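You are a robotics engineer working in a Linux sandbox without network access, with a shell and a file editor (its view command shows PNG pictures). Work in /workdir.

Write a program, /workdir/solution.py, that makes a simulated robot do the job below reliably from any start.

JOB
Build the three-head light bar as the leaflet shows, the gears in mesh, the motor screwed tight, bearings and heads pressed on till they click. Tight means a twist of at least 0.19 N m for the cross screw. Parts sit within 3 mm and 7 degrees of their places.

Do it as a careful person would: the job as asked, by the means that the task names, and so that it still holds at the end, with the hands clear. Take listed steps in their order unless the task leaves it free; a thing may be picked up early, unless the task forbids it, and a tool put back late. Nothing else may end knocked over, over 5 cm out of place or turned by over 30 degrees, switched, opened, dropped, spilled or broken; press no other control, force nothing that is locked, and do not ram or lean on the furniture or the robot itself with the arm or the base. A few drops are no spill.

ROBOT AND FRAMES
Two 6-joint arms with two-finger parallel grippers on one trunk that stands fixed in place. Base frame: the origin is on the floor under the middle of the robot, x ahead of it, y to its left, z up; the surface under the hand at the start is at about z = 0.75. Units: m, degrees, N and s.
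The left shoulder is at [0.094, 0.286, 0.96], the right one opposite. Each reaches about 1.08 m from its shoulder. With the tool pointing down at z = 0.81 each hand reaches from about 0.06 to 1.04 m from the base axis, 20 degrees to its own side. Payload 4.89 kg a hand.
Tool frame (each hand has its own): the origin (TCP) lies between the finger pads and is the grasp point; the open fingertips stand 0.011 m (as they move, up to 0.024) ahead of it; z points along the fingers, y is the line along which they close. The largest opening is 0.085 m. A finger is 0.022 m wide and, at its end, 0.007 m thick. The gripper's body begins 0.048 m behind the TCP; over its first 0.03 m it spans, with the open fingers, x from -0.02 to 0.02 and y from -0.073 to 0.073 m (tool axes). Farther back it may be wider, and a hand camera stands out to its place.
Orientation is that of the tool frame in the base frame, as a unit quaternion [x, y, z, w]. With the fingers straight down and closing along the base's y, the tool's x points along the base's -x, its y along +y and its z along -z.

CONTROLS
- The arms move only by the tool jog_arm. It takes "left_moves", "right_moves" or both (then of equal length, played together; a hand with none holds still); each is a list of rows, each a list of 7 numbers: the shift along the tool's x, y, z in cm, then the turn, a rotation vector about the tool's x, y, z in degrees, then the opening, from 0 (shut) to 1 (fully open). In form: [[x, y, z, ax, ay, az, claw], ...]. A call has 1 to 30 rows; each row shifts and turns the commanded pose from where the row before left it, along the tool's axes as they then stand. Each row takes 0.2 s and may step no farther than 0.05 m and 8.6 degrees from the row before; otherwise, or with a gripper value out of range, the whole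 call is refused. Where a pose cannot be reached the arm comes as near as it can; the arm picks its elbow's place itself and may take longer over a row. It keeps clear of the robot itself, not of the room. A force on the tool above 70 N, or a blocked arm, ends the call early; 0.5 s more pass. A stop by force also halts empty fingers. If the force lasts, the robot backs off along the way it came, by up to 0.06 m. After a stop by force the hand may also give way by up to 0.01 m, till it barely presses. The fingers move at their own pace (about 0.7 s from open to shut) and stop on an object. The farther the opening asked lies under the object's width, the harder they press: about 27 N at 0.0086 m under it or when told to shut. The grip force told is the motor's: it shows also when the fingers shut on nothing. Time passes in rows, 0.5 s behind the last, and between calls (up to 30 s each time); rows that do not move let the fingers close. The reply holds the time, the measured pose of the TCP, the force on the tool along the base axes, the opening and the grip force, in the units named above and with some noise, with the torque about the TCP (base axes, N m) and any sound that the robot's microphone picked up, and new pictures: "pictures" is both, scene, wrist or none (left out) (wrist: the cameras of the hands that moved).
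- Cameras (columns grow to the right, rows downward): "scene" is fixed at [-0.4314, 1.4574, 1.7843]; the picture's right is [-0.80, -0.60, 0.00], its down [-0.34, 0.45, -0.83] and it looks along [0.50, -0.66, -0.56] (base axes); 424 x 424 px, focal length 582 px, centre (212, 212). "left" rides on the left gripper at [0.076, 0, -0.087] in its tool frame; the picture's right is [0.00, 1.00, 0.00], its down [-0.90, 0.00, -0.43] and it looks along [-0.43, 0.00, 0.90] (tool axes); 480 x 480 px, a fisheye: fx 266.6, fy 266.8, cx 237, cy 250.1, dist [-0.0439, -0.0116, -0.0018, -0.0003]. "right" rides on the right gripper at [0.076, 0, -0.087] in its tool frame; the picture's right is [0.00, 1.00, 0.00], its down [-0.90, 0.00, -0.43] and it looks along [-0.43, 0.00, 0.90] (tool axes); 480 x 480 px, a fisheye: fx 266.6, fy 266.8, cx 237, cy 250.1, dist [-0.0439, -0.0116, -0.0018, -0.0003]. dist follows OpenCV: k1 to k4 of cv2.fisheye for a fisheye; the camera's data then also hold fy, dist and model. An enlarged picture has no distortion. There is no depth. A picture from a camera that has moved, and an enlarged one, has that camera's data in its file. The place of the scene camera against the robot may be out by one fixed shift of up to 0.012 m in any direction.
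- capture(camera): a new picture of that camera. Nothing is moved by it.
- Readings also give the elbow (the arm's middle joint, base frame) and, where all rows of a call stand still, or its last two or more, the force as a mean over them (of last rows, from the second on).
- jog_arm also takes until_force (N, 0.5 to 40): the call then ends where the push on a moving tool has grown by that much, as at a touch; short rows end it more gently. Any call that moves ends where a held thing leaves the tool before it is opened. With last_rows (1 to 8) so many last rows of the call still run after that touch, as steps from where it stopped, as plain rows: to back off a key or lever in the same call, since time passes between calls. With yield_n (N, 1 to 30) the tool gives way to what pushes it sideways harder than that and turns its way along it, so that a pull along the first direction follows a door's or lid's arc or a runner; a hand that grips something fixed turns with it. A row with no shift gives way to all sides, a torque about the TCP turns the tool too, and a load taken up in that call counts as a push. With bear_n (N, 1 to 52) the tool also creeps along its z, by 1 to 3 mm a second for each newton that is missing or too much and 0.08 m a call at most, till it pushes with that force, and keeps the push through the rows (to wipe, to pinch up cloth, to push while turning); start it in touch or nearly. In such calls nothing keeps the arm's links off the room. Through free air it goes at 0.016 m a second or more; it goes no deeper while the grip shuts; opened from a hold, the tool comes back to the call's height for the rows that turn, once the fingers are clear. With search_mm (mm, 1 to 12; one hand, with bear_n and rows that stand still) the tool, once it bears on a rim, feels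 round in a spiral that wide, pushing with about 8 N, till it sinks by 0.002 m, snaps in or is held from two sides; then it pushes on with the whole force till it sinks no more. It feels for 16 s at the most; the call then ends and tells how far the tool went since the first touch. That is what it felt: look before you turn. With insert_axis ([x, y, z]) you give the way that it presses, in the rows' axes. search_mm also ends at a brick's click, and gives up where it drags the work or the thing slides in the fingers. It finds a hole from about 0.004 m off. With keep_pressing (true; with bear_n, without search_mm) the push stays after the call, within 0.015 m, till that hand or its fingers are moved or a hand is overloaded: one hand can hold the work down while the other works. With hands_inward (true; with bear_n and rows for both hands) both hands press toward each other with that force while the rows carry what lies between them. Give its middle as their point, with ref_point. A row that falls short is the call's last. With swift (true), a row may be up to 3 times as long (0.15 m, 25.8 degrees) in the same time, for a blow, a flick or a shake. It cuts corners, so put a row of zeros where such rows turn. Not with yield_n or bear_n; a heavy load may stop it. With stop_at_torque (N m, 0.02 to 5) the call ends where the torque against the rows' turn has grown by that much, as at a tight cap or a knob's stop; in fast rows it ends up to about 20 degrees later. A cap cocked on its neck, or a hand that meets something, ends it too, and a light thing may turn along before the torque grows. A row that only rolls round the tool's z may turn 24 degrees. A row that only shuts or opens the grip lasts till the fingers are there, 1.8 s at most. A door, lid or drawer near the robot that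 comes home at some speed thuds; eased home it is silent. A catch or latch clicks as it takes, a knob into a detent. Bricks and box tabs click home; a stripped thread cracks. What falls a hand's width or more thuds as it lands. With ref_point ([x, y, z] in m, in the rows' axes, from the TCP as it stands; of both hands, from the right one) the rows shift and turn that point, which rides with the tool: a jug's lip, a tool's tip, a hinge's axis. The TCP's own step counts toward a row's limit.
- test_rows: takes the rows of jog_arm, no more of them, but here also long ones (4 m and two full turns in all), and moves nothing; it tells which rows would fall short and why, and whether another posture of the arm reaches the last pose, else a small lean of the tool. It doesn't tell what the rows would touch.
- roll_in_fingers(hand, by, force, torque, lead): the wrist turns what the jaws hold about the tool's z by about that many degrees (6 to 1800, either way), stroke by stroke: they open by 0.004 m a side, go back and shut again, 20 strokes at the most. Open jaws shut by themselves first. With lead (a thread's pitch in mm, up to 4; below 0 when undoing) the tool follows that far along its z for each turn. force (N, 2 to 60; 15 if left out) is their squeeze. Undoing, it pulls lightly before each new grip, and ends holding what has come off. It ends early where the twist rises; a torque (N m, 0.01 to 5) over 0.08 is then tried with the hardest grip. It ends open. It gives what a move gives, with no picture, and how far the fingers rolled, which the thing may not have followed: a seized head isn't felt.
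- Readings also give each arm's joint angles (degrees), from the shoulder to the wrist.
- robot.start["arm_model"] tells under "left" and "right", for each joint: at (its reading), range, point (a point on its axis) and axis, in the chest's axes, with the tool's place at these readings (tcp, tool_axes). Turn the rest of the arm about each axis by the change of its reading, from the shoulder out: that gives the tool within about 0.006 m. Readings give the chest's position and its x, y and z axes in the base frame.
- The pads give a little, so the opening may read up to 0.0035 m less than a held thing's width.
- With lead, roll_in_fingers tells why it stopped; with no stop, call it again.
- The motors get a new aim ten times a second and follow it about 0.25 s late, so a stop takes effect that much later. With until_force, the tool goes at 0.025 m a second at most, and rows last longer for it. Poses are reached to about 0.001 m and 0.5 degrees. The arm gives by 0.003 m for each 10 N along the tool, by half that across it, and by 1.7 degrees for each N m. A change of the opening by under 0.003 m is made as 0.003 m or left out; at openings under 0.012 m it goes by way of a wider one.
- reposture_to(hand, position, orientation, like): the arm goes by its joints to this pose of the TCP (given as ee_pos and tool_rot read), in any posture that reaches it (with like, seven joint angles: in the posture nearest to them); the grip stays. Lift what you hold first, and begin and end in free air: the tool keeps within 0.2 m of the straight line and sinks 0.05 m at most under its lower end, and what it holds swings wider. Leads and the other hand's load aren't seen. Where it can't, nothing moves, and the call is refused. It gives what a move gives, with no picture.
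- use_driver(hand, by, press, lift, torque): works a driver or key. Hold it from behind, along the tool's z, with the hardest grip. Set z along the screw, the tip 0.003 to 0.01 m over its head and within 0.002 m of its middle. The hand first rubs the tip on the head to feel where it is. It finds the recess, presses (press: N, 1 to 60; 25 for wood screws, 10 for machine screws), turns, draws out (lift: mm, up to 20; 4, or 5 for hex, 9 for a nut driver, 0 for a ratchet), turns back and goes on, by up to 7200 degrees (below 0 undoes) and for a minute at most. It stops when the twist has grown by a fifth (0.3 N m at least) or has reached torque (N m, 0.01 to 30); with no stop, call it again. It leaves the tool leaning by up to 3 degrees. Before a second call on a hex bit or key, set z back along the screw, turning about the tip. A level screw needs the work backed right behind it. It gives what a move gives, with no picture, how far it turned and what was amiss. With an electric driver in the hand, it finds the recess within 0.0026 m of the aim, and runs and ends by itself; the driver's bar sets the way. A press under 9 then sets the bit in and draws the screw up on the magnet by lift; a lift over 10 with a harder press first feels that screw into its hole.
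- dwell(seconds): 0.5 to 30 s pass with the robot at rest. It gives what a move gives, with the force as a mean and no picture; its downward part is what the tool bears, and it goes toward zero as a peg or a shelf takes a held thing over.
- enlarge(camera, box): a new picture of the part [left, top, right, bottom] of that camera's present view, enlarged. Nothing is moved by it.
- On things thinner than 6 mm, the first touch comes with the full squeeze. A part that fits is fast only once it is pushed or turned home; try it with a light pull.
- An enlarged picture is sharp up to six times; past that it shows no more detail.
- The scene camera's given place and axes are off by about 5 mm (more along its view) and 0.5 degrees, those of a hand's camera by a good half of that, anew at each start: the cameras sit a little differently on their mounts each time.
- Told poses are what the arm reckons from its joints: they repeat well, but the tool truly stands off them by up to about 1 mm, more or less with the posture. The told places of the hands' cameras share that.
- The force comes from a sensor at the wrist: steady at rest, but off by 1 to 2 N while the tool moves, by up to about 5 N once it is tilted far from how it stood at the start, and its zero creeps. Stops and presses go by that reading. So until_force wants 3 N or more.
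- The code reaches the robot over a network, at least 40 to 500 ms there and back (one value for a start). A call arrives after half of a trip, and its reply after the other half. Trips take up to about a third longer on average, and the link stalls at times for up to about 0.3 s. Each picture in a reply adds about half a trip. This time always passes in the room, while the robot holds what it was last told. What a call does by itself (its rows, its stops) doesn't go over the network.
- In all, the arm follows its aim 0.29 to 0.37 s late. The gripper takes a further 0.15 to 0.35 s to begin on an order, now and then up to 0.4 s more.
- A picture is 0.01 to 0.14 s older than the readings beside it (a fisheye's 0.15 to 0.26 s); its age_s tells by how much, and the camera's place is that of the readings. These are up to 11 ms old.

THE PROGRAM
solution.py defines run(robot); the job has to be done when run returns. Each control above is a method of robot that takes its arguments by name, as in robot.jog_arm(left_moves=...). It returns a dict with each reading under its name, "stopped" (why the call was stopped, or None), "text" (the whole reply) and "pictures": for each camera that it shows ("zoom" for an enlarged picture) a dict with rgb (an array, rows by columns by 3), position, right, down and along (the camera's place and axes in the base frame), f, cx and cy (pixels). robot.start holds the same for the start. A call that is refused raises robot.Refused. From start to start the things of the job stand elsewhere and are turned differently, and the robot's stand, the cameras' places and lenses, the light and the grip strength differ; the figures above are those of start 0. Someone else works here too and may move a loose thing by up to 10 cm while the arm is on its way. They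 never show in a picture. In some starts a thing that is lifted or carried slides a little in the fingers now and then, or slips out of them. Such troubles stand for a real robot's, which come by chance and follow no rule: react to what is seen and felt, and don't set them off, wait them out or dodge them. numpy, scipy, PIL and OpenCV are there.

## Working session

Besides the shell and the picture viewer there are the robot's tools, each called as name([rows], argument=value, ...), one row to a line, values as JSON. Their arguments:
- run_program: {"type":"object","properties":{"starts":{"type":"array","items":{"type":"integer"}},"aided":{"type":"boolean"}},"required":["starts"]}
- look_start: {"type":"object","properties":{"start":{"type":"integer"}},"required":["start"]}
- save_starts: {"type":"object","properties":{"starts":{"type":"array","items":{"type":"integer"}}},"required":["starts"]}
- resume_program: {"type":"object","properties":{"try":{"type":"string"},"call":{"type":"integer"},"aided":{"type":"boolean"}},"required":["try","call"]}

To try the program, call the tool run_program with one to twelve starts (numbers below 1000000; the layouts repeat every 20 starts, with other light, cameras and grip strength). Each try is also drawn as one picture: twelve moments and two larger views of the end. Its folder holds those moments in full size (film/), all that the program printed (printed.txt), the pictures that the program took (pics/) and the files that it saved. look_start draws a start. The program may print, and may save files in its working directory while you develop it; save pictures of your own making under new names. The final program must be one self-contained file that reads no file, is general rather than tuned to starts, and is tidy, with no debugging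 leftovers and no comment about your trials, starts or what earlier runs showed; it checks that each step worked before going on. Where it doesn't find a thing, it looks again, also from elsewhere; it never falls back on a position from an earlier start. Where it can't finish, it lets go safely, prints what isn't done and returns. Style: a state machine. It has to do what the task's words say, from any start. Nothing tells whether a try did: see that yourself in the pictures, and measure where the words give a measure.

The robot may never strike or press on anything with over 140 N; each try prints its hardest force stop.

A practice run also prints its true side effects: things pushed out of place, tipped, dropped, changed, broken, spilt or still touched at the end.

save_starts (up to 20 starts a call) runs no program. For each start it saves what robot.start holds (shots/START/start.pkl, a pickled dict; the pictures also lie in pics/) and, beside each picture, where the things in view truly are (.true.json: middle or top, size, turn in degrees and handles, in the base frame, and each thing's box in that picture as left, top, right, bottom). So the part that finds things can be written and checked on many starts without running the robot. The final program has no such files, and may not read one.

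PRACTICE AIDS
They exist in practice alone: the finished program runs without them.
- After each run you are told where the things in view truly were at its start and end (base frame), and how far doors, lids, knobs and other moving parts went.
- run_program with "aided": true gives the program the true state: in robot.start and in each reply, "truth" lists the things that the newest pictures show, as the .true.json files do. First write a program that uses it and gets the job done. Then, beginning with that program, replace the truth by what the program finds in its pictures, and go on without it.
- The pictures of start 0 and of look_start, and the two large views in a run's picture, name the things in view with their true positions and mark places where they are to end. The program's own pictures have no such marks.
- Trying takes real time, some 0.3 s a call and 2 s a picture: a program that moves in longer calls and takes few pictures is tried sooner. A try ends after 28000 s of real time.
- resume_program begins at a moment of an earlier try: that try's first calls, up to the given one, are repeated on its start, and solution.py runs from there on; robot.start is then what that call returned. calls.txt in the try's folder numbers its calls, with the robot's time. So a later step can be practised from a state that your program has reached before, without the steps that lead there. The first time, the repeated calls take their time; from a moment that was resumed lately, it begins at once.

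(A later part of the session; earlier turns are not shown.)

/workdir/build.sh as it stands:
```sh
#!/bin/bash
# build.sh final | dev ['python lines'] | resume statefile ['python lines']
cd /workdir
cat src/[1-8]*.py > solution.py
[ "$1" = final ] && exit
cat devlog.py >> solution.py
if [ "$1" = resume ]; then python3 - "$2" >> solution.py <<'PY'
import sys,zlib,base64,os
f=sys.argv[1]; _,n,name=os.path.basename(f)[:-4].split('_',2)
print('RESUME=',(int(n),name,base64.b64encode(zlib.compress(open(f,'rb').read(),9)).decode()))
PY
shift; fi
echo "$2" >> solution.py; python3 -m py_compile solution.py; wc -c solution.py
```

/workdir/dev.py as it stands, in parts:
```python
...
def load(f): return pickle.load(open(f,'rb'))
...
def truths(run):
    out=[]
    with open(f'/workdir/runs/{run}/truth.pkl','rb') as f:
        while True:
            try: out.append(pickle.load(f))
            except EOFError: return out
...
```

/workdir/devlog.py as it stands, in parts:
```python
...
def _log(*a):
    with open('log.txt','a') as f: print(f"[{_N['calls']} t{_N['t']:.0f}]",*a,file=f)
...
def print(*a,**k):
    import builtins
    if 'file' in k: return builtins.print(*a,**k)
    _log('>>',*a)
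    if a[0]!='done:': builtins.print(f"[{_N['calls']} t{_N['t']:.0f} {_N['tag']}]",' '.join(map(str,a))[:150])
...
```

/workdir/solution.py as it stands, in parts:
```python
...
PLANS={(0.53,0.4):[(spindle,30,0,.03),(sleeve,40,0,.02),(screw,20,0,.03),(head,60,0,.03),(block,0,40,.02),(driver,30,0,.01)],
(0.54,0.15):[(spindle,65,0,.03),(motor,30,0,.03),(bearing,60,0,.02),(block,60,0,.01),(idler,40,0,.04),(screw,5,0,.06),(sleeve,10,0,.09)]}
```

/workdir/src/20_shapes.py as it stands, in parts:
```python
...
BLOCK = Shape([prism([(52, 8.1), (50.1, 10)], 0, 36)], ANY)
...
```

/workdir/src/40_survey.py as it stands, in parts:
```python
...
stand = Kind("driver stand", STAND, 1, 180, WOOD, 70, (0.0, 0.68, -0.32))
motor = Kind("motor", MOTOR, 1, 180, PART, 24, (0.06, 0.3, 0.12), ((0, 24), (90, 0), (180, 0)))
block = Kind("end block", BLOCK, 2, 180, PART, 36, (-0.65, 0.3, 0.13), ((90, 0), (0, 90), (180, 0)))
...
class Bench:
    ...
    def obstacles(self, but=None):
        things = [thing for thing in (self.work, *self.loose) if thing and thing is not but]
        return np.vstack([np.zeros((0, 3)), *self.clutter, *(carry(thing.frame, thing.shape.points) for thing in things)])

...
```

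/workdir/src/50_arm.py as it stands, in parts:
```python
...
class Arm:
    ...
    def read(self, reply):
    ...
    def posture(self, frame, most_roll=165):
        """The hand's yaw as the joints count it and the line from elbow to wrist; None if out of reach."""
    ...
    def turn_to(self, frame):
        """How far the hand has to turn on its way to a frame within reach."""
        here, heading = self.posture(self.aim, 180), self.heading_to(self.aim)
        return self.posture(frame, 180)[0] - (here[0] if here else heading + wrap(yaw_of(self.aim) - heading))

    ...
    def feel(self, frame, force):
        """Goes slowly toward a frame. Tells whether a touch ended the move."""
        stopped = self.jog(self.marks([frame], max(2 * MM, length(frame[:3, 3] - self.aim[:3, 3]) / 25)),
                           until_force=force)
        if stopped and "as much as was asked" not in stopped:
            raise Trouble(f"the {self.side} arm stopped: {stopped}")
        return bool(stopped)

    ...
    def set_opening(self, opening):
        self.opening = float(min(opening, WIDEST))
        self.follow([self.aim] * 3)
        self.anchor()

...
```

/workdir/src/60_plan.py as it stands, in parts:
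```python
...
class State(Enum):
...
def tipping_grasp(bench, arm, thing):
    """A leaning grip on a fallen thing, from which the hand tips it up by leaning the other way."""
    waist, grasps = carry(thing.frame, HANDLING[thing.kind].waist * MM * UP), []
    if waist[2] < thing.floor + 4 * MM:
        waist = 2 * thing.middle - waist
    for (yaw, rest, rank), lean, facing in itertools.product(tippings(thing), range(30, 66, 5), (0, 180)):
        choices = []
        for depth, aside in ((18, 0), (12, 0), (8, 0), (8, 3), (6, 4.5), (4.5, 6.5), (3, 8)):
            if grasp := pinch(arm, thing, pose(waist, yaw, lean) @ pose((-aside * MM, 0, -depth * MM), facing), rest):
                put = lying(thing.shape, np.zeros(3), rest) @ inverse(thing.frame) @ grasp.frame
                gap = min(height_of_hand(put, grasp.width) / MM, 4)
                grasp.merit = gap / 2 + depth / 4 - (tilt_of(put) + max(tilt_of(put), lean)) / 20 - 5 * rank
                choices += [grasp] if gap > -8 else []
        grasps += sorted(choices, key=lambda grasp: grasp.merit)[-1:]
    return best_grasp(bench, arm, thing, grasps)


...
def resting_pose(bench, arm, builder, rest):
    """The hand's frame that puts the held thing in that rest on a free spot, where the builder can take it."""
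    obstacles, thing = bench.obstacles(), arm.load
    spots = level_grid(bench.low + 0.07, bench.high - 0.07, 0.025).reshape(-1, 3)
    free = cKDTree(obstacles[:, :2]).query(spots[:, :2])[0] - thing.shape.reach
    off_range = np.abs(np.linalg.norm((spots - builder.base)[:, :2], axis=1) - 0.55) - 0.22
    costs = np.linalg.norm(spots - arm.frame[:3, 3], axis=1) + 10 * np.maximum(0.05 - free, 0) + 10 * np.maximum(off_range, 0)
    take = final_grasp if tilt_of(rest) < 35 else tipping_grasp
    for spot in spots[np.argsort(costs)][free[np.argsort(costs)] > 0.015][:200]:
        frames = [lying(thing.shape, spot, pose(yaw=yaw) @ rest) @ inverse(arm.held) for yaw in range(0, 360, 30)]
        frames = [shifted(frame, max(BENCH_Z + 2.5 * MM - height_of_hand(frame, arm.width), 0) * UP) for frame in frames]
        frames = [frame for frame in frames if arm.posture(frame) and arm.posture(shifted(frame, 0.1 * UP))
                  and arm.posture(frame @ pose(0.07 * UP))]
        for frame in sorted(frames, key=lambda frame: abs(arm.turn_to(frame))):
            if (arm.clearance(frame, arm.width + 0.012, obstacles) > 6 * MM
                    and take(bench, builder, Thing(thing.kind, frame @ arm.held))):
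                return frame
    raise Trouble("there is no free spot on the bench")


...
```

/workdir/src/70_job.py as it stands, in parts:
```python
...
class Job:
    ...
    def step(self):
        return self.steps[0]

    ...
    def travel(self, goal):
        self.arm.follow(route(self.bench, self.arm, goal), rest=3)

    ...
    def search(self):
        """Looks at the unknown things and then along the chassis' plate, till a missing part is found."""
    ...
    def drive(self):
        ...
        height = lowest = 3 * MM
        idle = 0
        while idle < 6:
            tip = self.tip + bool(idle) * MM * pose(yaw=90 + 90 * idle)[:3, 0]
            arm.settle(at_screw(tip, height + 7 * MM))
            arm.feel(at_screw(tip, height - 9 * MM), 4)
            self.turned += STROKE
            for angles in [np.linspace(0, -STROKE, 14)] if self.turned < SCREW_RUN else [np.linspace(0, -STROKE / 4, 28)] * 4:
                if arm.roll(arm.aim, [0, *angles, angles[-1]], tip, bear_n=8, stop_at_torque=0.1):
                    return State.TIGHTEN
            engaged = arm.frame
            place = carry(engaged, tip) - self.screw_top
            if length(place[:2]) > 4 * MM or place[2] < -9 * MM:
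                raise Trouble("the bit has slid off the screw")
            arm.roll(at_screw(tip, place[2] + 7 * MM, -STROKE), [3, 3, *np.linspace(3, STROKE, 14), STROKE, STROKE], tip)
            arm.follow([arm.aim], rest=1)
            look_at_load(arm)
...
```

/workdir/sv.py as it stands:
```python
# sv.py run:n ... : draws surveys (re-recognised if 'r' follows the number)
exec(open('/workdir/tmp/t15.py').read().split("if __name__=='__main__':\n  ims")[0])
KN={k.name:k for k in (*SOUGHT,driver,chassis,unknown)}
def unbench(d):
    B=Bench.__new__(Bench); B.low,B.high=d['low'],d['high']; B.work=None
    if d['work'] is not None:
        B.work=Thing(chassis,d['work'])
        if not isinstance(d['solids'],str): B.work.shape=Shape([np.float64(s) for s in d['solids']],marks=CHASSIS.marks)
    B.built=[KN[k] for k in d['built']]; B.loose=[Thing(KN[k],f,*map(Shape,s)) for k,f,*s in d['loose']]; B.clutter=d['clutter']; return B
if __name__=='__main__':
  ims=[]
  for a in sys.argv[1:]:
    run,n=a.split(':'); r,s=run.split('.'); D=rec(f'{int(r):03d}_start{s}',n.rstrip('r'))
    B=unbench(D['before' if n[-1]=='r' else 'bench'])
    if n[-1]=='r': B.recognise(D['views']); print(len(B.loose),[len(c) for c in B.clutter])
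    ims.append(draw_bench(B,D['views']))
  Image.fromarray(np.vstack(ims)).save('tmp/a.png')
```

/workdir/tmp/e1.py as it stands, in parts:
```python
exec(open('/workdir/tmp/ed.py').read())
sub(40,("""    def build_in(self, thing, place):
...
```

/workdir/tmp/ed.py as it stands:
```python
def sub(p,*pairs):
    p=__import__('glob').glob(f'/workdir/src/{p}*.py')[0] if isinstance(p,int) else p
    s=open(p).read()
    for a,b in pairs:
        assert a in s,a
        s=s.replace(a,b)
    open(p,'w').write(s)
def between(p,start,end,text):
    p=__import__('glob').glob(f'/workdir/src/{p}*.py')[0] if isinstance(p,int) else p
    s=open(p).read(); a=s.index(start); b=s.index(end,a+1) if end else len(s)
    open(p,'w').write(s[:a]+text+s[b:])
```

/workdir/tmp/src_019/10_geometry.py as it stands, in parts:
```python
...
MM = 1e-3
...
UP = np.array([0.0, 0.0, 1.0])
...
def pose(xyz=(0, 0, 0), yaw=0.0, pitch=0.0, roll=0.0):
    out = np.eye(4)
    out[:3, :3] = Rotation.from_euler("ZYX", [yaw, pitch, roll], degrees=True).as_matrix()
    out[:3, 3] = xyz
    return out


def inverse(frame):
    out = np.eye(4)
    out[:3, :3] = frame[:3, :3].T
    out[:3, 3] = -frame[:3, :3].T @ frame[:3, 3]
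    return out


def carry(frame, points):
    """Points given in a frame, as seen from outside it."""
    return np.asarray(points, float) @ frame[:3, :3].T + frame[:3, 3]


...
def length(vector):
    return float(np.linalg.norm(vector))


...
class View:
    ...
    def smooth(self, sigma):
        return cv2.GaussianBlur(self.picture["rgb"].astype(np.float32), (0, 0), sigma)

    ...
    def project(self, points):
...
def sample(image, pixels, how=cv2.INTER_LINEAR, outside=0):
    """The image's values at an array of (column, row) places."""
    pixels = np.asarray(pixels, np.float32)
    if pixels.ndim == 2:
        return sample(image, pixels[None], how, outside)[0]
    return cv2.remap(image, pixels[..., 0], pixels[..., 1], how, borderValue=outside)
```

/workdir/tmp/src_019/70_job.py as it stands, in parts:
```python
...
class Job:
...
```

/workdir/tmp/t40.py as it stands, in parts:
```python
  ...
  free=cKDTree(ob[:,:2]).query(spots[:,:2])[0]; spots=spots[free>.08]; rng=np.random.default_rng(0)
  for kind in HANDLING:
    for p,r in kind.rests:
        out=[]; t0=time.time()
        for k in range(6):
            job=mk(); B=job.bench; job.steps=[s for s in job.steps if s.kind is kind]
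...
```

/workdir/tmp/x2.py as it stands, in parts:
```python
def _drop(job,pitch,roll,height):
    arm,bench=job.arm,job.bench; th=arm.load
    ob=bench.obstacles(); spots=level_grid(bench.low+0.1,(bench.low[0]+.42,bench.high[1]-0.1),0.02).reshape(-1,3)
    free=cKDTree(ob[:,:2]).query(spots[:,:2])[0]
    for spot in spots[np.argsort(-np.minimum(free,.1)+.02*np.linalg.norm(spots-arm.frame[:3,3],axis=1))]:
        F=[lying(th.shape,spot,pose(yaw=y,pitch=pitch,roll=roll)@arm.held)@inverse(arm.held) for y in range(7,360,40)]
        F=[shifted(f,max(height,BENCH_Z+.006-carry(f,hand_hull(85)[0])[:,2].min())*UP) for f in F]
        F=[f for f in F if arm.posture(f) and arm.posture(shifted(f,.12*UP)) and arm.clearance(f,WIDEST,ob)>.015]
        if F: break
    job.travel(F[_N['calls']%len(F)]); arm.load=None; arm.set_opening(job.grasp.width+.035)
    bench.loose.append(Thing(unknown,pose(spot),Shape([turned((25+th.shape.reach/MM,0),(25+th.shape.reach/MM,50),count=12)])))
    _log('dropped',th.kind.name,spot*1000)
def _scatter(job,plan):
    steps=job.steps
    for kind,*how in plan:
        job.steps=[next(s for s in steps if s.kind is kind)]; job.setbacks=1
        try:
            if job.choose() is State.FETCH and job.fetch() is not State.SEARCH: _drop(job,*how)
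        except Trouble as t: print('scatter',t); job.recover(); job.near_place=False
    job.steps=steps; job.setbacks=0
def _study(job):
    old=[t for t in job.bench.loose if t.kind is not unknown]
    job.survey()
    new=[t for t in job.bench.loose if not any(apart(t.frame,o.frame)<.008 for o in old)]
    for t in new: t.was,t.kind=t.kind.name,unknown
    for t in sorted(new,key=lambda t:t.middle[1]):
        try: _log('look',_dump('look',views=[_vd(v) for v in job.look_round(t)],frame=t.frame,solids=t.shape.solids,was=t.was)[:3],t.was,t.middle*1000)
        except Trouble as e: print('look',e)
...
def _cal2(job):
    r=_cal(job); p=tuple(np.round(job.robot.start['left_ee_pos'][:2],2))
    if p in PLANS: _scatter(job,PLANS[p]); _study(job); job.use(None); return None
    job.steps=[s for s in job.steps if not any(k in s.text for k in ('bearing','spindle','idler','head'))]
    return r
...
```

```bash
cd /workdir && sed -i 's/for k in range(6):/for k in range(int(sys.argv[1])):/; s/  for kind in HANDLING:/  for kind in [k for k in HANDLING if len(sys.argv)<3 or any(a in k.name for a in sys.argv[2:])]:/' tmp/t40.py; (timeout 200 python3 -u tmp/t40.py 3 bearing spindle sleeve idler > tmp/o1.txt 2>&1 &); timeout 200 python3 -u tmp/t40.py 3 motor screw head block driver; cat tmp/o1.txt
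```

```text
motor 0 24 0.2s s0>0 f24 | f24 | f24
motor 90 0 0.4s t45>45 f0 | t45>45 f0 | t45>45 f0
motor 180 0 19.6s s0!there is no free spot  | s0!there is no free spot  | s0!there is no free spot 
screw 79 0 0.7s t50>29 f0 | t55>24 f0 | t30>49 f0
bearing 90 0 1.1s s0>0 t60>30 f0 | s0>0 t65>25 f0 | t55>35 f0
spindle 21 0 0.2s f21 | f21 | f21
spindle 113 0 1.8s t55>58 f0 | s0>0 t30>62 f21 | t45>47 f21
idler 50 0 0.8s t50>0 f0 | t60>10 f0 | t30>20 f0
idler 143 0 0.8s t45>48 t50>0 f0 | t45>48 t50>0 f0 | t45>48 t50>0 f0
idler 180 0 3.8s t30>7 t45>48 t50>0 f0 | t30>7 t30>63 t30>20 f0 | t30>7 t40>53 t40>10 f0
sleeve 90 0 0.8s t50>40 f0 | t50>40 f0 | t50>40 f0
```

```bash
cd /workdir && cat > tmp/e.py <<'EOF'
exec(open('/workdir/tmp/ed.py').read())
sub(40,('((0, 24), (90, 0), (180, 0))','((0, 24), (90, 0))'))
sub(60,('if gap > -8 else','if gap > -12 else'),
('''    for spot in spots[np.argsort(costs)][free[np.argsort(costs)] > 0.015][:200]:
''','''    for _ in range(20):
        spot = spots[costs.argmin()]
        costs += 0.3 * (np.linalg.norm(spots - spot, axis=1) < 0.06)
'''),
('''+ 10 * np.maximum(off_range, 0)
''','''+ 10 * np.maximum(off_range, 0)
    costs += 100 * (free < 0.01)
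'''))
EOF
python3 tmp/e.py; timeout 300 python3 -u tmp/t40.py 4 screw head block driver
```

```text
screw 79 0 0.8s t40>39 f0 | t30>49 f0 | t55>24 f0 | t55>24 f0
screw 180 0 3.7s t50>51 t50>29 f0 | t50>51 t50>29 f0 | t50>51 t50>29 f0 | t50>51 s0>0 t30>49 f0
head 90 0 0.6s t45>45 f0 | t45>45 f0 | t55>35 f0 | t30>60 f0
head 180 0 2.9s t45>45 t45>45 f0 | t45>45 t45>45 f0 | t45>45 t45>45 f0 | t45>45 t45>45 f0
end block 90 0 0.3s t40>50 f15 | t40>50 f15 | t45>45 f15 | t45>45 f15
end block 0 90 0.8s t45>45 t45>45 f15 | t45>45 t40>50 f15 | t45>45 t45>45 f15 | t45>45 t40>50 f15
end block 180 0 0.7s t45>45 t45>45 f15 | t45>45 t45>45 f15 | t45>45 t40>50 f15 | t45>45 t45>45 f15
driver 0 88 0.2s t30 | t45 | t30 | t30
```

```bash
cd /workdir && python3 - <<'EOF'
import pickle
for s in (0,2,5,19): print(s,pickle.load(open(f'/workdir/shots/{s}/start.pkl','rb'))['left_ee_pos'])
s=open('/workdir/tmp/x2.py').read()
s=s[:s.index('def _study')]
s=s.replace('''    ob=bench.obstacles();''','''    if height<0:
        F=[bench.work.frame@pose((-.05,.03,.033-height),y)@inverse(arm.held) for y in range(0,360,45)]; F=[f for f in F if arm.posture(f)]
        job.travel(min(F,key=lambda f:abs(arm.turn_to(f)))); arm.load=None; arm.set_opening(job.grasp.width+.02); return
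    ob=bench.obstacles();''').replace('bench.low+0.1,(bench.low[0]+.42,bench.high[1]-0.1)','bench.low+0.13,(bench.low[0]+.45,bench.high[1]-0.13)').replace('.02*np.linalg','.06*np.linalg')
s+='''
_cal=Job.calibrate; _rwu=right_way_up
def right_way_up(view,frame):
    up=BLOCK.height*(frame[2,2]>0); _log('holes',sample(view.smooth(2.0),view.project(carry(frame,[(x*MM,0,up) for x in (-30,30,-21,21)]))).sum(1),frame[2,2])
    if _N.pop('flip',0) and frame[2,2]>.9: return frame@pose(BLOCK.height*UP,roll=180)
    return _rwu(view,frame)
_sd=Job.step_done
def _sd2(job):
    _N['flip']=job.step.text=='end block 1'; return _sd(job)
Job.step_done=_sd2
def _cal2(job):
    r=_cal(job); p=min(PLANS,key=lambda p:length(np.subtract(p,job.robot.start['left_ee_pos'][:2])))
    _scatter(job,PLANS[p][0]); job.steps=[s for s in job.steps if s.text in PLANS[p][1]]
    return State.SURVEY
Job.calibrate=_cal2
'''
open('/workdir/tmp/x3.py','w').write(s)
EOF
```

```text
0 [0.5309, 0.4009, 1.0254]
2 [0.5398, 0.1512, 1.0775]
5 [0.5572, 0.2724, 1.0782]
19 [0.6401, 0.2661, 1.003]
```

```bash
cd /workdir && ./build.sh dev "$(cat tmp/x3.py)
TMAX=800
PLANS={(0.53,0.4):([(block,0,50,.01)],['end block 1','end block 2']),
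(0.54,0.15):([(sleeve,45,0,.01),(screw,25,0,.03)],['sleeve 1','sleeve 2','motor 1','screw 1']),
(0.56,0.27):([(bearing,0,0,-.03),(spindle,25,0,.02),(head,55,0,.01)],['bearing 1','spindle 1','head 1']),
(0.64,0.27):([(driver,30,0,.005),(idler,60,0,.03),(screw,5,0,.06)],['idler 1','screw 1','driver back in its stand'])}"
```

```text
100566 solution.py
```

run_program(starts=[0,2,5,19], aided=true)

```text
start 0: the program ran to its end; ended at 615 s after 223 calls; force stops 0; side effects: none; picture: runs/020_start0/film.png
truly, at the start (base frame, m): short bar chassis middle [0.563, 0.255, 0.783], turned -89.0 degrees; geared spindle middle [0.81, 0.548, 0.785], turned 124.0 degrees; geared spindle middle [0.439, 0.401, 0.785], turned 64.0 degrees; geared spindle middle [0.42, 0.533, 0.785], turned -135.0 degrees; idler gear middle [0.707, 0.381, 0.76], turned -46.0 degrees; motor sleeve middle [0.444, 0.2, 0.763], turned 49.0 degrees; end block middle [0.718, 0.29, 0.768], turned -57.0 degrees; idler gear middle [0.747, 0.138, 0.76], turned -29.0 degrees; motor sleeve middle [0.758, 0.065, 0.763], turned -44.0 degrees; end block middle [0.67, 0.175, 0.768], turned 2.0 degrees; drive motor middle [0.465, 0.729, 0.772], turned -157.0 degrees; ball bearing middle [0.498, 0.58, 0.756], turned -11.0 degrees; beam head middle [0.422, -0.107, 0.77], turned 120.0 degrees; ball bearing middle [0.735, 0.533, 0.756], turned -36.0 degrees; beam head middle [0.549, -0.04, 0.77], turned -2.0 degrees; ball bearing middle [0.642, 0.726, 0.756], turned -75.0 degrees
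truly, at the end (base frame, m): short bar chassis middle [0.563, 0.255, 0.783], turned -89.0 degrees; geared spindle middle [0.81, 0.548, 0.785], turned 124.0 degrees; geared spindle middle [0.439, 0.401, 0.785], turned 64.0 degrees; geared spindle middle [0.42, 0.533, 0.785], turned -135.0 degrees; idler gear middle [0.707, 0.381, 0.76], turned -46.0 degrees; motor sleeve middle [0.444, 0.2, 0.763], turned 49.0 degrees; end block middle [0.565, 0.082, 0.776], turned 91.0 degrees; idler gear middle [0.747, 0.138, 0.76], turned -29.0 degrees; motor sleeve middle [0.758, 0.065, 0.763], turned -44.0 degrees; end block middle [0.561, 0.429, 0.776], turned -89.0 degrees; drive motor middle [0.465, 0.729, 0.772], turned -157.0 degrees; ball bearing middle [0.498, 0.58, 0.756], turned -11.0 degrees; ball bearing middle [0.735, 0.533, 0.756], turned -36.0 degrees; beam head middle [0.549, -0.04, 0.77], turned -2.0 degrees; ball bearing middle [0.642, 0.726, 0.756], turned -75.0 degrees; beam head middle [0.619, -0.252, 0.77], turned -27.0 degrees
[159 t455 endblock2_choose] choose: no end block is in sight
[223 t615 end_finish] The light bar is built.

start 2: the program ran to its end; ended at 736 s after 303 calls; force stops 0; side effects: none; picture: runs/020_start2/film.png
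truly, at the start (base frame, m): short bar chassis middle [0.545, 0.05, 0.783], turned -90.0 degrees; geared spindle middle [0.637, 0.541, 0.785], turned -17.0 degrees; geared spindle middle [0.709, 0.165, 0.785], turned -109.0 degrees; geared spindle middle [0.66, 0.278, 0.791], turned -40.0 degrees; idler gear middle [0.383, 0.291, 0.76], turned -158.0 degrees; motor sleeve middle [0.426, -0.271, 0.763], turned 174.0 degrees; end block middle [0.723, 0.046, 0.768], turned 95.0 degrees; idler gear middle [0.391, 0.106, 0.76], turned -62.0 degrees; motor sleeve middle [0.421, -0.212, 0.763], turned 148.0 degrees; end block middle [0.729, -0.045, 0.768], turned 161.0 degrees; drive motor middle [0.443, 0.391, 0.772], turned 86.0 degrees; ball bearing middle [0.737, 0.344, 0.756], turned 168.0 degrees; beam head middle [0.534, -0.214, 0.77], turned -125.0 degrees; ball bearing middle [0.461, 0.294, 0.756], turned -149.0 degrees; beam head middle [0.39, -0.462, 0.77], turned -151.0 degrees; ball bearing middle [0.446, 0.233, 0.756], turned -2.0 degrees
truly, at the end (base frame, m): short bar chassis middle [0.545, 0.05, 0.783], turned -90.0 degrees; geared spindle middle [0.637, 0.541, 0.785], turned -17.0 degrees; geared spindle middle [0.709, 0.165, 0.785], turned -109.0 degrees; geared spindle middle [0.66, 0.278, 0.791], turned -40.0 degrees; idler gear middle [0.383, 0.291, 0.76], turned -158.0 degrees; motor sleeve middle [0.508, 0.18, 0.796], turned -104.0 degrees; motor sleeve middle [0.582, 0.18, 0.796], turned 148.0 degrees; end block middle [0.729, -0.045, 0.768], turned 161.0 degrees; drive motor middle [0.545, 0.18, 0.817], turned -90.0 degrees; ball bearing middle [0.737, 0.344, 0.756], turned 168.0 degrees; beam head middle [0.534, -0.214, 0.77], turned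 -125.0 degrees; ball bearing middle [0.461, 0.294, 0.756], turned -149.0 degrees; beam head middle [0.39, -0.462, 0.77], turned -151.0 degrees; ball bearing middle [0.446, 0.233, 0.756], turned -2.0 degrees; beam head middle [0.514, -0.308, 0.77], turned 98.0 degrees; cross screw middle [0.508, 0.18, 0.815], turned 74.0 degrees
[124 t320 sleeve1_fetch] fetch: the fingers missed the sleeve
[303 t736 end_finish] The light bar is built.

start 5: the program ran to its end; ended at 647 s after 267 calls; force stops 0; side effects: none; picture: runs/020_start5/film.png
truly, at the start (base frame, m): short bar chassis middle [0.484, 0.097, 0.783], turned -88.0 degrees; geared spindle middle [0.515, 0.379, 0.785], turned 112.0 degrees; geared spindle middle [0.377, 0.487, 0.785], turned 5.0 degrees; geared spindle middle [0.491, 0.504, 0.785], turned 26.0 degrees; idler gear middle [0.357, 0.268, 0.76], turned 22.0 degrees; motor sleeve middle [0.578, 0.054, 0.763], turned -115.0 degrees; end block middle [0.683, 0.195, 0.768], turned 69.0 degrees; idler gear middle [0.369, 0.158, 0.76], turned -78.0 degrees; motor sleeve middle [0.319, -0.023, 0.763], turned 97.0 degrees; end block middle [0.372, 0.053, 0.768], turned -8.0 degrees; drive motor middle [0.398, 0.387, 0.772], turned -2.0 degrees; ball bearing middle [0.694, 0.335, 0.756], turned 48.0 degrees; beam head middle [0.366, -0.19, 0.77], turned 14.0 degrees; ball bearing middle [0.59, -0.001, 0.756], turned -117.0 degrees; beam head middle [0.607, -0.319, 0.77], turned -52.0 degrees; ball bearing middle [0.702, 0.443, 0.756], turned 111.0 degrees
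truly, at the end (base frame, m): short bar chassis middle [0.484, 0.097, 0.783], turned -88.0 degrees; geared spindle middle [0.481, 0.182, 0.82], turned 59.0 degrees; geared spindle middle [0.613, 0.583, 0.784], turned 109.0 degrees; geared spindle middle [0.491, 0.504, 0.785], turned 26.0 degrees; idler gear middle [0.357, 0.268, 0.76], turned 22.0 degrees; end block middle [0.683, 0.195, 0.768], turned 69.0 degrees; idler gear middle [0.369, 0.158, 0.76], turned -78.0 degrees; end block middle [0.372, 0.053, 0.768], turned -8.0 degrees; drive motor middle [0.398, 0.387, 0.772], turned -2.0 degrees; beam head middle [0.481, 0.182, 0.865], turned -76.0 degrees; beam head middle [0.607, -0.319, 0.77], turned -52.0 degrees; ball bearing middle [0.702, 0.443, 0.756], turned 111.0 degrees; beam head middle [0.461, -0.218, 0.77], turned -63.0 degrees
[161 t398 spindle1_fetch] fetch: something has been moved near the spindle
[267 t647 end_finish] The light bar is built.

start 19: the program ran to its end; ended at 860 s after 355 calls; force stops 0; side effects: lb tools pz is still touched; picture: runs/020_start19/film.png
truly, at the start (base frame, m): short bar chassis middle [0.553, 0.015, 0.783], turned -88.0 degrees; geared spindle middle [0.624, 0.539, 0.785], turned -118.0 degrees; geared spindle middle [0.788, 0.358, 0.785], turned 44.0 degrees; geared spindle middle [0.562, 0.296, 0.785], turned 80.0 degrees; idler gear middle [0.467, 0.444, 0.76], turned -5.0 degrees; motor sleeve middle [0.372, -0.047, 0.763], turned -175.0 degrees; end block middle [0.685, 0.174, 0.768], turned 137.0 degrees; idler gear middle [0.438, 0.311, 0.76], turned -5.0 degrees; motor sleeve middle [0.633, -0.224, 0.763], turned -60.0 degrees; end block middle [0.713, 0.072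, 0.768], turned -69.0 degrees; drive motor middle [0.395, 0.176, 0.772], turned -163.0 degrees; ball bearing middle [0.409, 0.401, 0.756], turned -7.0 degrees; beam head middle [0.609, -0.285, 0.77], turned -179.0 degrees; ball bearing middle [0.539, 0.4, 0.756], turned -109.0 degrees; beam head middle [0.721, -0.064, 0.77], turned -69.0 degrees; ball bearing middle [0.804, 0.272, 0.756], turned -22.0 degrees
truly, at the end (base frame, m): short bar chassis middle [0.553, 0.015, 0.783], turned -88.0 degrees; geared spindle middle [0.624, 0.539, 0.785], turned -118.0 degrees; geared spindle middle [0.788, 0.358, 0.785], turned 44.0 degrees; geared spindle middle [0.562, 0.296, 0.785], turned 80.0 degrees; idler gear middle [0.467, 0.444, 0.76], turned -5.0 degrees; motor sleeve middle [0.372, -0.047, 0.763], turned -175.0 degrees; end block middle [0.685, 0.174, 0.768], turned 137.0 degrees; idler gear middle [0.552, 0.049, 0.805], turned 92.0 degrees; motor sleeve middle [0.633, -0.224, 0.763], turned -60.0 degrees; end block middle [0.713, 0.072, 0.768], turned -69.0 degrees; drive motor middle [0.395, 0.176, 0.772], turned -163.0 degrees; ball bearing middle [0.409, 0.401, 0.756], turned -7.0 degrees; beam head middle [0.609, -0.285, 0.77], turned -179.0 degrees; ball bearing middle [0.539, 0.4, 0.756], turned -109.0 degrees; beam head middle [0.721, -0.064, 0.77], turned -69.0 degrees; ball bearing middle [0.804, 0.272, 0.756], turned -22.0 degrees
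[195 t514 driverbackinit_stow] stow: the driver does not go into its stand
[215 t548 driverbackinit_stow] stow: the driver does not go into its stand
[235 t581 driverbackinit_stow] stow: the driver does not go into its stand
[271 t675 driverbackinit_stow] stow: the right arm stopped: it fell short
[274 t681 driverbackinit_stow] stow: the driver stand is not where it was
[278 t687 driverbackinit_stow] stow: the driver stand is not where it was
[312 t766 driverbackinit_survey] survey: the right arm stopped: it fell short
[315 t772 driverbackinit_stow] stow: the driver stand is not where it was
[319 t778 driverbackinit_stow] stow: the driver stand is not where it was
[355 t860 driverbackinit_choose] dev limit
[355 t860 driverbackinit_choose] Not done: driver back in its stand
```

```bash
cd /workdir; cat > lg.py <<'EOF'
# lg.py 20.0 [from [to]] : compact log (best fit per call only)
import sys,re
r,s=sys.argv[1].split('.'); a=int(sys.argv[2]) if len(sys.argv)>2 else 0; b=int(sys.argv[3]) if len(sys.argv)>3 else 1e9
fits=[]; out=''
def flush():
    global out
    if fits:
        l=max(fits,key=lambda l:float(re.search(r' m(\S+)',l)[1])); m=re.search(r'fit (\d+) (\w+) (m\S+).* at (\[.*?\])',l)
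        out+=f" <{m[1]}{'/'+str(len(fits)) if len(fits)>2 else ''} {m[2][:3]} {m[3]} {m[4]}>"; fits.clear()
for l in open(f'/workdir/runs/{int(r):03d}_start{s}/log.txt'):
    m=re.match(r'\[(\d+) t(\d+)\] (.*)',l)
    if not m or not a<=int(m[1])<=b: continue
    if ' fit ' in l:
        if fits and not fits[0].startswith(f'[{m[1]} '): flush()
        fits.append(l); continue
    flush(); t=m[3]
    if t[0]!=' ': out+=f"\n{m[1]} "+re.sub(r' cpu\d+|_grasp','',t)[:110]
    else: out+=' |'+re.sub(r"stopped in row \d+ \(\w+ hand\): |'|array| w \S+(?= TOUCH)",'',t).replace('until_force','u').replace('stop_at_torque','st').replace('bear_n','b')[:230]
flush(); print(re.sub(r' +',' ',out).replace(', ',',').replace('[ ','['))
EOF
python3 lg.py 20.0 60; python3 lg.py 20.2 75
```

```text
 | {u: 6} [750.3 309.9 792. ] F [0.6,-0.6,1.1] w 0.0324
67 dropped end block [774. 714. 750.]
67 SURVEY end block 1 | bench 006 22 + 0 clutter [4019,3542] []
105 CHOOSE end block 1
105 FETCH end block 1 left final merit5.0 yaw92 tilt15 <007 BLO m0.73 [670.2 175.1 750. ]>
109 holes [123.79 111.32 121.1 117.3 ] 0.9999999999999984 | {u: 6} [668.3 213.9 792. ] F [0.8,-0.5,0.3] w 0.032
113 ALIGN end block 1 <008 BLO m0.94 [-26.7 0.1 -50.6]> <010 CHA m0.96 [563.4 255.9 749.8]>
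116 SEAT end block 1 | {u: 5} [600.1 429.6 809.3] F [0.9,-0.3,2.1] w 0.02 TOUCH
119 PRESS end block 1 | {u: 4} [599.9 429.4 820.3] F [0.6,0.0,1.9] w 0.012 TOUCH | {b: 20} [599.8 429.5 819.4] F [0.51,-1.01,16.61] w 0.012
126 CHECK end block 1 <011 BLO m0.46 [561. 429.2 756.9]>
127 >> done: end block 1
127 CHOOSE end block 2
127 FETCH end block 2 left final merit4.9 yaw-48 tilt15 <012 BLO m0.75 [790.8 720.4 750. ]>
130 holes [76.27 106.23 79.37 98.18] 0.9999999999999876
130 CHOOSE end block 2
130 FETCH end block 2 left tipping merit-0.8 yaw-48 tilt45 <013 BLO m0.43 [791.2 720.3 786. ]>
132 SEARCH end block 2 <014/16 BLO m0.31 [791.1 720.1 785.9]> <030/16 BLO m0.17 [504.7 155.9 782.3]> <046/16 BLO m0.13 [545. 283.1 782.3]> <064/16 BLO m0.07 [541.4 342.7 782.8]>
159 CHOOSE end block 2
159 >> choose: no end block is in sight
159 RECOVER end block 2
160 SURVEY end block 2 | bench 078 21 + 1 clutter [4103,3708] []
198 CHOOSE end block 2
198 FETCH end block 2 left final merit4.7 yaw132 tilt15 <079 BLO m0.95 [791. 720.1 750. ]>
201 holes [88.18 88.03 88.5 93.93] 0.9999999999999861 | {u: 6} [765.2 748.8 792.3] F [0.5,-0.3,0.3] w 0.032
205 ALIGN end block 2 <081 BLO m0.91 [-25.3 -0. -53. ]> <082 wor m0.84 [563.8 255.1 749.7]>
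208 SEAT end block 2 | {u: 5} [604.6 82.3 809.4] F [1.3,-0.4,1.5] w 0.02 TOUCH
213 PRESS end block 2 | {u: 4} [603.8 82.2 820.3] F [0.6,-0.6,2.3] w 0.012 TOUCH | {b: 20} [603.5 82. 820.1] F [1.73,-0.3,15.83] w 0.012 | {b: 27} [603.4 82. 820. ] F [0.83,0.61,26.7] w 0.012
221 CHECK end block 2 <083 BLO m0.58 [565.1 82.3 756.9]>
222 >> done: end block 2
222 FINISH 
223 >> The light bar is built.
 | bench 007 22 + 0 clutter [7396] [(20,([515.,-449.]))]
111 CHOOSE sleeve 1
111 SEARCH sleeve 1 <012/5 SLE m0.87 [514.8 -435.6 758.1]>
117 CHOOSE sleeve 1
117 FETCH sleeve 1 right tipping merit2.1 yaw88 tilt45 <013 SLE m0.93 [514.8 -435.4 757.9]> | {u: 6} [513.8 -464.2 775.8] F [-2.2,-0.8,0.3] w 0.028
124 >> fetch: the fingers missed the sleeve
124 RECOVER sleeve 1
126 SURVEY sleeve 1 | bench 014 22 + 0 clutter [4055,2058] [(21,([493.,-356.])),(6,([639.,-325.]))]
163 CHOOSE sleeve 1
163 SEARCH sleeve 1 <017/5 SLE m0.96 [485.4 -344.4 758.4]>
170 CHOOSE sleeve 1
170 FETCH sleeve 1 right tipping merit0.8 yaw122 tilt50 <020 SLE m0.89 [485.6 -344.4 758. ]> | {u: 6} [500.7 -369.9 775.3] F [-2.4,-0.3,-1.4] w 0.0284
176 SET_DOWN sleeve 1 | {u: 3.5} [400.1 -258.8 780.4] F [3.1,-0.7,3.3] w 0.0156 TOUCH
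182 CHOOSE sleeve 1
182 FETCH sleeve 1 left final merit6.0 yaw60 tilt0 <021 SLE m0.99 [415.7 -267.6 749.9]> | {u: 6} [415.7 -267.6 781. ] F [-1.2,-0.3,0.9] w 0.0284
192 ALIGN sleeve 1 <023 SLE m0.96 [0.6 0. -29.9]> <024 CHA m0.89 [546.6 50.7 749.9]>
195 SEAT sleeve 1 | {u: 5} [507. 179.8 843.1] F [-0.1,0.0,1.2] w 0.0156 TOUCH | {b: 8} [508. 179.7 838.8] F [1.01,0.46,1.44] w 0.0156 | {b: 12} [508.2 179.6 824.2] F [0.41,0.53,0.88] w 0.0156 <025 SLE m0.88 [1.1 0.1 -30.7]> | {b: 8,search_mm: 2.5} [508.8 180.4 813.3] F [-0.49,1.92,6.47] w 0.0156 the left tool went since the first touch: [0.0006,0.0008,0.0] it sank and bears again,or is held from two sides
206 CHECK sleeve 1 <027 SLE m0.92 [508.9 179.5 782.8]>
207 >> done: sleeve 1
207 CHOOSE sleeve 2
207 FETCH sleeve 2 left final merit6.0 yaw-0 tilt0 <028 SLE m0.98 [422.2 -212. 749.9]> | {u: 6} [422.1 -212.7 780.4] F [-1.3,-0.7,0.9] w 0.0276
216 ALIGN sleeve 2 <029 SLE m0.91 [1.1 -0.4 -30.3]> <031 wor m0.92 [546.3 50.5 749.7]>
219 SEAT sleeve 2 | {u: 5} [582.2 180.2 824.7] F [-0.3,-1.1,-0.1] w 0.016 TOUCH | {b: 8} [582.3 180.1 818.5] F [0.73,-2.19,1.42] w 0.016 | {b: 12} [582.4 180.7 812.1] F [0.71,-2.48,3.69] w 0.016
228 CHECK sleeve 2 <032 SLE m0.58 [582.7 179.6 782.6]>
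229 >> done: sleeve 2
229 CHOOSE motor 1
229 FETCH motor 1 left final merit5.4 yaw86 tilt0 <033 MOT m0.76 [443.5 391.8 750. ]> | {u: 6} [444. 391.8 794.5] F [-1.1,0.1,0.5] w 0.0544
238 ALIGN motor 1 <035 MOT m0.72 [-0. -0.4 -44.5]> <036 wor m0.96 [545.2 50.4 749.7]>
242 SEAT motor 1 | {u: 5} [545. 179.7 839.4] F [-1.6,-0.4,-1.4] w 0.042 TOUCH
247 CHECK motor 1 <037 MOT m0.72 [545. 179.5 794.7]>
248 >> done: motor 1
248 CHOOSE screw 1
248 SEARCH screw 1 <039/6 SCR m0.55 [634. -337.2 751.2]>
255 CHOOSE screw 1
255 FETCH screw 1 right shifting merit5.7 yaw160 tilt0 <044 SCR m0.48 [634.3 -336.6 751.3]> | {u: 6} [637.1 -327.7 776.5] F [0.2,-0.1,0.0] w 0.022
264 SET_DOWN screw 1 | {u: 3.5} [638.3 -318. 775.9] F [0.3,0.2,0.9] w 0.0108 TOUCH
269 CHOOSE screw 1
269 FETCH screw 1 right tipping merit-1.6 yaw133 tilt30 <045 SCR m0.59 [644.6 -325.2 752.5]> | {u: 6} [632.3 -311.3 777.8] F [2.6,-0.1,2.2] w 0.0196
275 SET_DOWN screw 1 | {u: 3.5} [419.6 -232.5 774.3] F [5.0,-1.0,4.2] w 0.0104 TOUCH
281 CHOOSE screw 1
281 FETCH screw 1 left final merit6.0 yaw50 tilt0 <046 SCR m0.67 [441.1 -243.5 750. ]> | {u: 6} [440.5 -243.9 780.5] F [-1.6,-0.1,1.3] w 0.0228
291 ALIGN screw 1 <048 SCR m0.76 [0.9 0.2 -30.4]> <049 wor m0.86 [546.4 50.7 749.8]>
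294 SEAT screw 1 | {u: 5} [507.7 180.2 838.8] F [-1.6,-1.2,1.7] w 0.0104 TOUCH | {b: 8} [507.8 180.2 838.6] F [-3.16,0.12,6.45] w 0.0104 | {b: 12} [507.8 180.2 838.5] F [-3.67,-0.29,10.22] w 0.0104
301 CHECK screw 1 <050 SCR m0.57 [508.6 179.3 806. ]>
302 >> done: screw 1
302 FINISH 
303 >> The light bar is built.
```

```bash
cd /workdir && python3 - <<'EOF'
exec(open('/workdir/dev.py').read())
for c,t,n,L in truths('020_start2'):
    if 118<=c<=126: print(c,round(t,1),n[0],n[1].get('right_ee_pos'),n[1].get('right_grip_width'),[(x['centre'],x['yaw'],x['tilt']) for x in L if 'sleeve' in x['name']][:1])
EOF
python3 lg.py 20.5 90 | cut -c1-330; python3 lg.py 20.19 125 280 | cut -c1-700
```

```text
118 310.2 jog_arm [0.5122, -0.5259, 0.8389] 0.046 [([0.514, -0.449, 0.758], 178.0, 90)]
119 310.2 capture None None [([0.514, -0.449, 0.758], 178.0, 90)]
120 310.2 enlarge None None [([0.514, -0.449, 0.758], 178.0, 90)]
121 313.1 jog_arm [0.513, -0.4785, 0.7913] 0.028 [([0.493, -0.355, 0.758], -148.0, 90)]
122 314.7 jog_arm [0.5137, -0.478, 0.7912] 0.028 [([0.493, -0.355, 0.758], -148.0, 90)]
123 317.6 jog_arm [0.5138, -0.4642, 0.7758] 0.028 [([0.493, -0.355, 0.758], -148.0, 90)]
124 319.6 jog_arm [0.5143, -0.4637, 0.7758] 0.0 [([0.493, -0.355, 0.758], -148.0, 90)]
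125 321.3 jog_arm [0.5143, -0.4637, 0.7758] 0.012 [([0.493, -0.355, 0.758], -148.0, 90)]
126 323.3 jog_arm [0.5133, -0.4918, 0.8044] 0.012 [([0.493, -0.355, 0.758], -148.0, 90)]
 | bench 008 21 + 0 clutter [4281,3934] [(27,([429.,-342.]))]
122 CHOOSE bearing 1
122 SEARCH bearing 1 <010/5 BEA m0.30 [437.3 -332.6 763.1]> <014/5 BEA m0.88 [511.4 147.2 783.1]>
136 CHOOSE bearing 1
136 FETCH bearing 1 left final merit3.4 yaw54 tilt0 <019 BEA m0.88 [511.6 147.3 783.2]> | {u: 6} [511.7 147.5 809.3] F [-0.2,-0.3,0.7] w 0.0352
144 ALIGN bearing 1 <020 BEA m0.90 [0.3 0. -26. ]> <022 CHA m0.86 [483.7 96.1 750.1]>
147 SEAT bearing 1 | {u: 5} [480.4 181. 810.9] F [-0.9,-0.8,1.1] w 0.026 TOUCH
150 PRESS bearing 1 | {u: 4} [480.2 181.2 820.7] F [-0.3,-0.6,2.1] w 0.0127 TOUCH | {b: 20} [480.5 181.1 820.4] F [-3.63,0.87,16.67] w 0.0127 | {b: 27} [480. 181. 819.4] F [-6.81,1.64,25.14] w 0.0127 heard: snap
158 CHECK bearing 1 <023 BEA m0.89 [480.4 181.5 783.4]>
159 >> done: bearing 1
159 CHOOSE spindle 1
159 FETCH spindle 1 left final merit6.0 yaw0 tilt0 | strays 024 [(14,([655.1 ,564.39,757.14]))]
161 >> fetch: something has been moved near the spindle
161 RECOVER spindle 1
162 SURVEY spindle 1 | bench 025 21 + 1 clutter [3981,3462] [(27,([427.,-343.]))]
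199 CHOOSE spindle 1
199 FETCH spindle 1 left final merit6.0 yaw60 tilt0 <026 SPI m0.87 [515.6 378.2 750.1]> | {u: 6} [515.9 378.2 806. ] F [-0.4,-0.2,0.9] w 0.0333
207 ALIGN spindle 1 <028 SPI m0.90 [-0.4 0.5 -55.2]> <029 wor m0.92 [483.7 96.1 749.9]>
210 SEAT spindle 1 | {u: 5} [480.7 181.2 840.7] F [0.1,0.0,0.9] w 0.0205 TOUCH
215 CHECK spindle 1 <030 SPI m0.96 [480.1 180.9 785.1]>
216 >> done: spindle 1
216 CHOOSE head 1
216 SEARCH head 1 <033/6 HEA m0.83 [414.4 -358.8 773.6]>
223 CHOOSE head 1
223 FETCH head 1 right tipping merit5.3 yaw51 tilt45 <037 HEA m0.79 [414.7 -358.6 773.2]> | {u: 6} [433.1 -336.5 776.5] F [2.0,0.8,-0.3] w 0.058
232 SET_DOWN head 1 | {u: 3.5} [361.6 -280.8 779.2] F [-0.9,0.1,0.3] w 0.046 TOUCH
238 CHOOSE head 1
238 FETCH head 1 left final merit6.0 yaw60 tilt0 <038 HEA m0.82 [360.9 -278. 750.1]> | {u: 6} [361. -278.7 790.4] F [-0.7,-0.4,1.2] w 0.0585
246 ALIGN head 1 <039 HEA m0.82 [1.1 -0.1 -40.5]> <041 wor m0.96 [483.6 95.8 750.1]>
249 SEAT head 1 | {u: 5} [479.8 180.6 893.1] F [-0.9,0.5,1.6] w 0.0455 TOUCH | {b: 8} [480. 180.5 892.5] F [-1.36,0.89,5.56] w 0.0455 | {b: 12} [480.2 180. 890.8] F [-1.5,1.15,8.42] w 0.0455
256 PRESS head 1 | {u: 4} [479.4 180.6 913.3] F [-0.4,0.0,1.5] w 0.0365 TOUCH | {b: 20} [479.8 180.5 911.7] F [-1.73,0.08,13.67] w 0.0367 | {b: 27} [480. 179.3 907.3] F [-2.38,-0.91,23.43] w 0.0372 heard: snap | {} [478.7 180.8 929.5] F [0.2,0.1,0.6] w 0.0355 the held thing left the tool
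265 CHECK head 1 <042 HEA m0.81 [480.8 180.9 845.2]>
266 >> done: head 1
266 FINISH 
267 >> The light bar is built.
 <011 IDL m0.99 [778.4 508. 750. ]> | {u: 6} [777.9 507.7 782.2] F [-0.1,0.2,-0.1] w 0.0332
133 ALIGN idler 1 <012 IDL m0.99 [-0.1 -0.2 -32.4]> <014 CHA m0.86 [554.4 15.9 750. ]>
136 SEAT idler 1 | {u: 5} [553.5 49.6 847.2] F [-0.1,0.6,-1.4] w 0.0196 TOUCH | {b: 8} [553.2 49.4 835.6] F [0.18,0.45,-0.46] w 0.0196 | {b: 12} [553.4 49.2 827.3] F [-1.97,1.59,8.95] w 0.0196
143 CHECK idler 1 <015 IDL m0.97 [553.2 49.4 795.1]>
144 >> done: idler 1
144 CHOOSE screw 1
144 FETCH screw 1 left final merit6.0 yaw80 tilt0 <016 SCR m0.83 [470.3 -187.9 750. ]> | {u: 6} [470.2 -188.2 780.6] F [0.1,0.1,0.0] w 0.0236
153 ALIGN screw 1 <017 SCR m0.89 [-0.1 0.2 -30.9]> <019 wor m0.90 [554.2 15.9 750.1]>
156 SEAT screw 1 | {u: 5} [512.5 143.6 837. ] F [0.7,-0.6,-0.9] w 0.0104 TOUCH
163 CHECK screw 1 <020 SCR m0.84 [512.3 143.6 806.3]>
164 >> done: screw 1
164 CHOOSE driver back in its stand
164 SEARCH driver back in its stand <022/5 DRI m0.85 [662. -262.5 756.6]>
171 CHOOSE driver back in its stand
171 FETCH driver back in its stand right tipping merit3.4 yaw104 tilt45 <026 DRI m0.70 [661.5 -262.9 756.5]> | {u: 6} [702.2 -428.8 778.6] F [1.0,1.8,3.9] w 0.044
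178 STOW driver back in its stand <027/6 DRI m0.65 [99.2 -2.5 -136.6]> <033 STA m0.96 [709.3 -217. 750. ]> | {u: 5} [706.4 -205.9 976.5] F [-0.9,-1.2,-2.7] w 0.0312 TOUCH | {u: 5} [709.4 -205.8 976.4] F [-0.8,-0.8,-2.9] w 0.0312 TOUCH | {u: 5} [706.8 -202.3 986.4] F [-0.8,-1.5,-2.8] w 0.0312 TOUCH | {u: 5} [704.6 -203. 981.3] F [-0.9,-1.2,-4.3] w 0.0312 TOUCH | {u: 5} [701.3 -205.2 986.6] F [-0.7,-1.1,-3.6] w 0.0312 TOUCH | {u: 5} [703.8 -209.7 981.2] F [-0.5,-0.7,-3.1] w 0.0312 TOUCH | {u: 5} [708.2 -208.6 976.5] F [-1.2,-1.1,-2.8] w 0.0312 TOUCH
195 >> stow: the driver does not go into its stand
195 RECOVER driver back in its stand
196 CHOOSE driver back in its stand
196 STOW driver back in its stand <034/6 DRI m0.79 [97.4 -4.2 -137.3]> <040 STA m0.96 [708.5 -217.4 750. ]> | {u: 5} [704.4 -205.6 986.4] F [-0.8,-1.2,-2.5] w 0.0312 TOUCH | {u: 5} [708.6 -206.7 976.3] F [-0.8,-1.1,-3.3] w 0.0312 TOUCH | {u: 5} [705.5 -202.4 986.5] F [-1.4,-1.4,-2.8] w 0.0312 TOUCH | {u: 5} [702.8 -202.9 986.3] F [-0.8,-1.2,-3.1] w 0.0312 TOUCH | {u: 5} [700.2 -205.8 986.3] F [-1.0,-1.0,-3.6] w 0.0312 TOUCH | {u: 5} [702.2 -210.1 986.4] F [-0.7,-0.9,-3.4] w 0.0312 TOUCH | {u: 5} [706.7 -209.6 976.4] F [-0.6,-1.3,-3.1] w 0.0312 TOUCH
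215 >> stow: the driver does not go into its stand
215 RECOVER driver back in its stand
216 CHOOSE driver back in its stand
216 STOW driver back in its stand <044/6 DRI m0.83 [97.5 -4.6 -136.9]> <047 STA m0.98 [708.5 -217.4 750. ]> | {u: 5} [704. -206. 986.4] F [-1.1,-1.5,-3.0] w 0.0312 TOUCH | {u: 5} [708.4 -206.7 976.3] F [-0.7,-1.1,-2.6] w 0.0312 TOUCH | {u: 5} [706.1 -202.3 986.6] F [-1.0,-1.4,-3.0] w 0.0312 TOUCH | {u: 5} [701.8 -202.8 986.1] F [-0.6,-1.3,-2.8] w 0.0312 TOUCH | {u: 5} [700. -206. 986.4] F [-1.1,-1.1,-2.9] w 0.0312 TOUCH | {u: 5} [701.6 -209.8 986.5] F [-1.1,-1.2,-2.8] w 0.0312 TOUCH | {u: 5} [707.3 -209.6 976.5] F [0.1,-1.4,-2.4] w 0.0312 TOUCH
235 >> stow: the driver does not go into its stand
235 RECOVER driver back in its stand
236 SURVEY driver back in its stand | bench 048 20 + 2 clutter [3735,4044] [(58,([726.,-174.]))]
270 CHOOSE driver back in its stand
270 STOW driver back in its stand | {} [835.3 -450.1 1193.5] F [0.7,-0.7,-0.6] w 0.0308 right hand out of reach,approached as far as the arm can: row 1 (row 1: joint 3 at its end (1 is at the shoulder); short by 0.009 m and 0.0 degrees)
271 >> stow: the right arm stopped: it fell short
271 RECOVER driver back in its stand
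271 CHOOSE driver back in its stand
271 STOW driver back in its stand <049/6 DRI m0.68 [94.4 -10.9 -139.2]> <055 STA m-0.00 [704. -234.1 750. ]>
274 >> stow: the driver stand is not where it was
274 RECOVER driver back in its stand
275 CHOOSE driver back in its stand
275 STOW driver back in its stand <060/6 DRI m0.76 [91.6 -13.6 -140.5]> <063 STA m0.02 [703.9 -234.1 750. ]>
278 >> stow: the driver stand is not where it was
278 RECOVER driver back in its stand
279 SURVEY driver back in its stand
```

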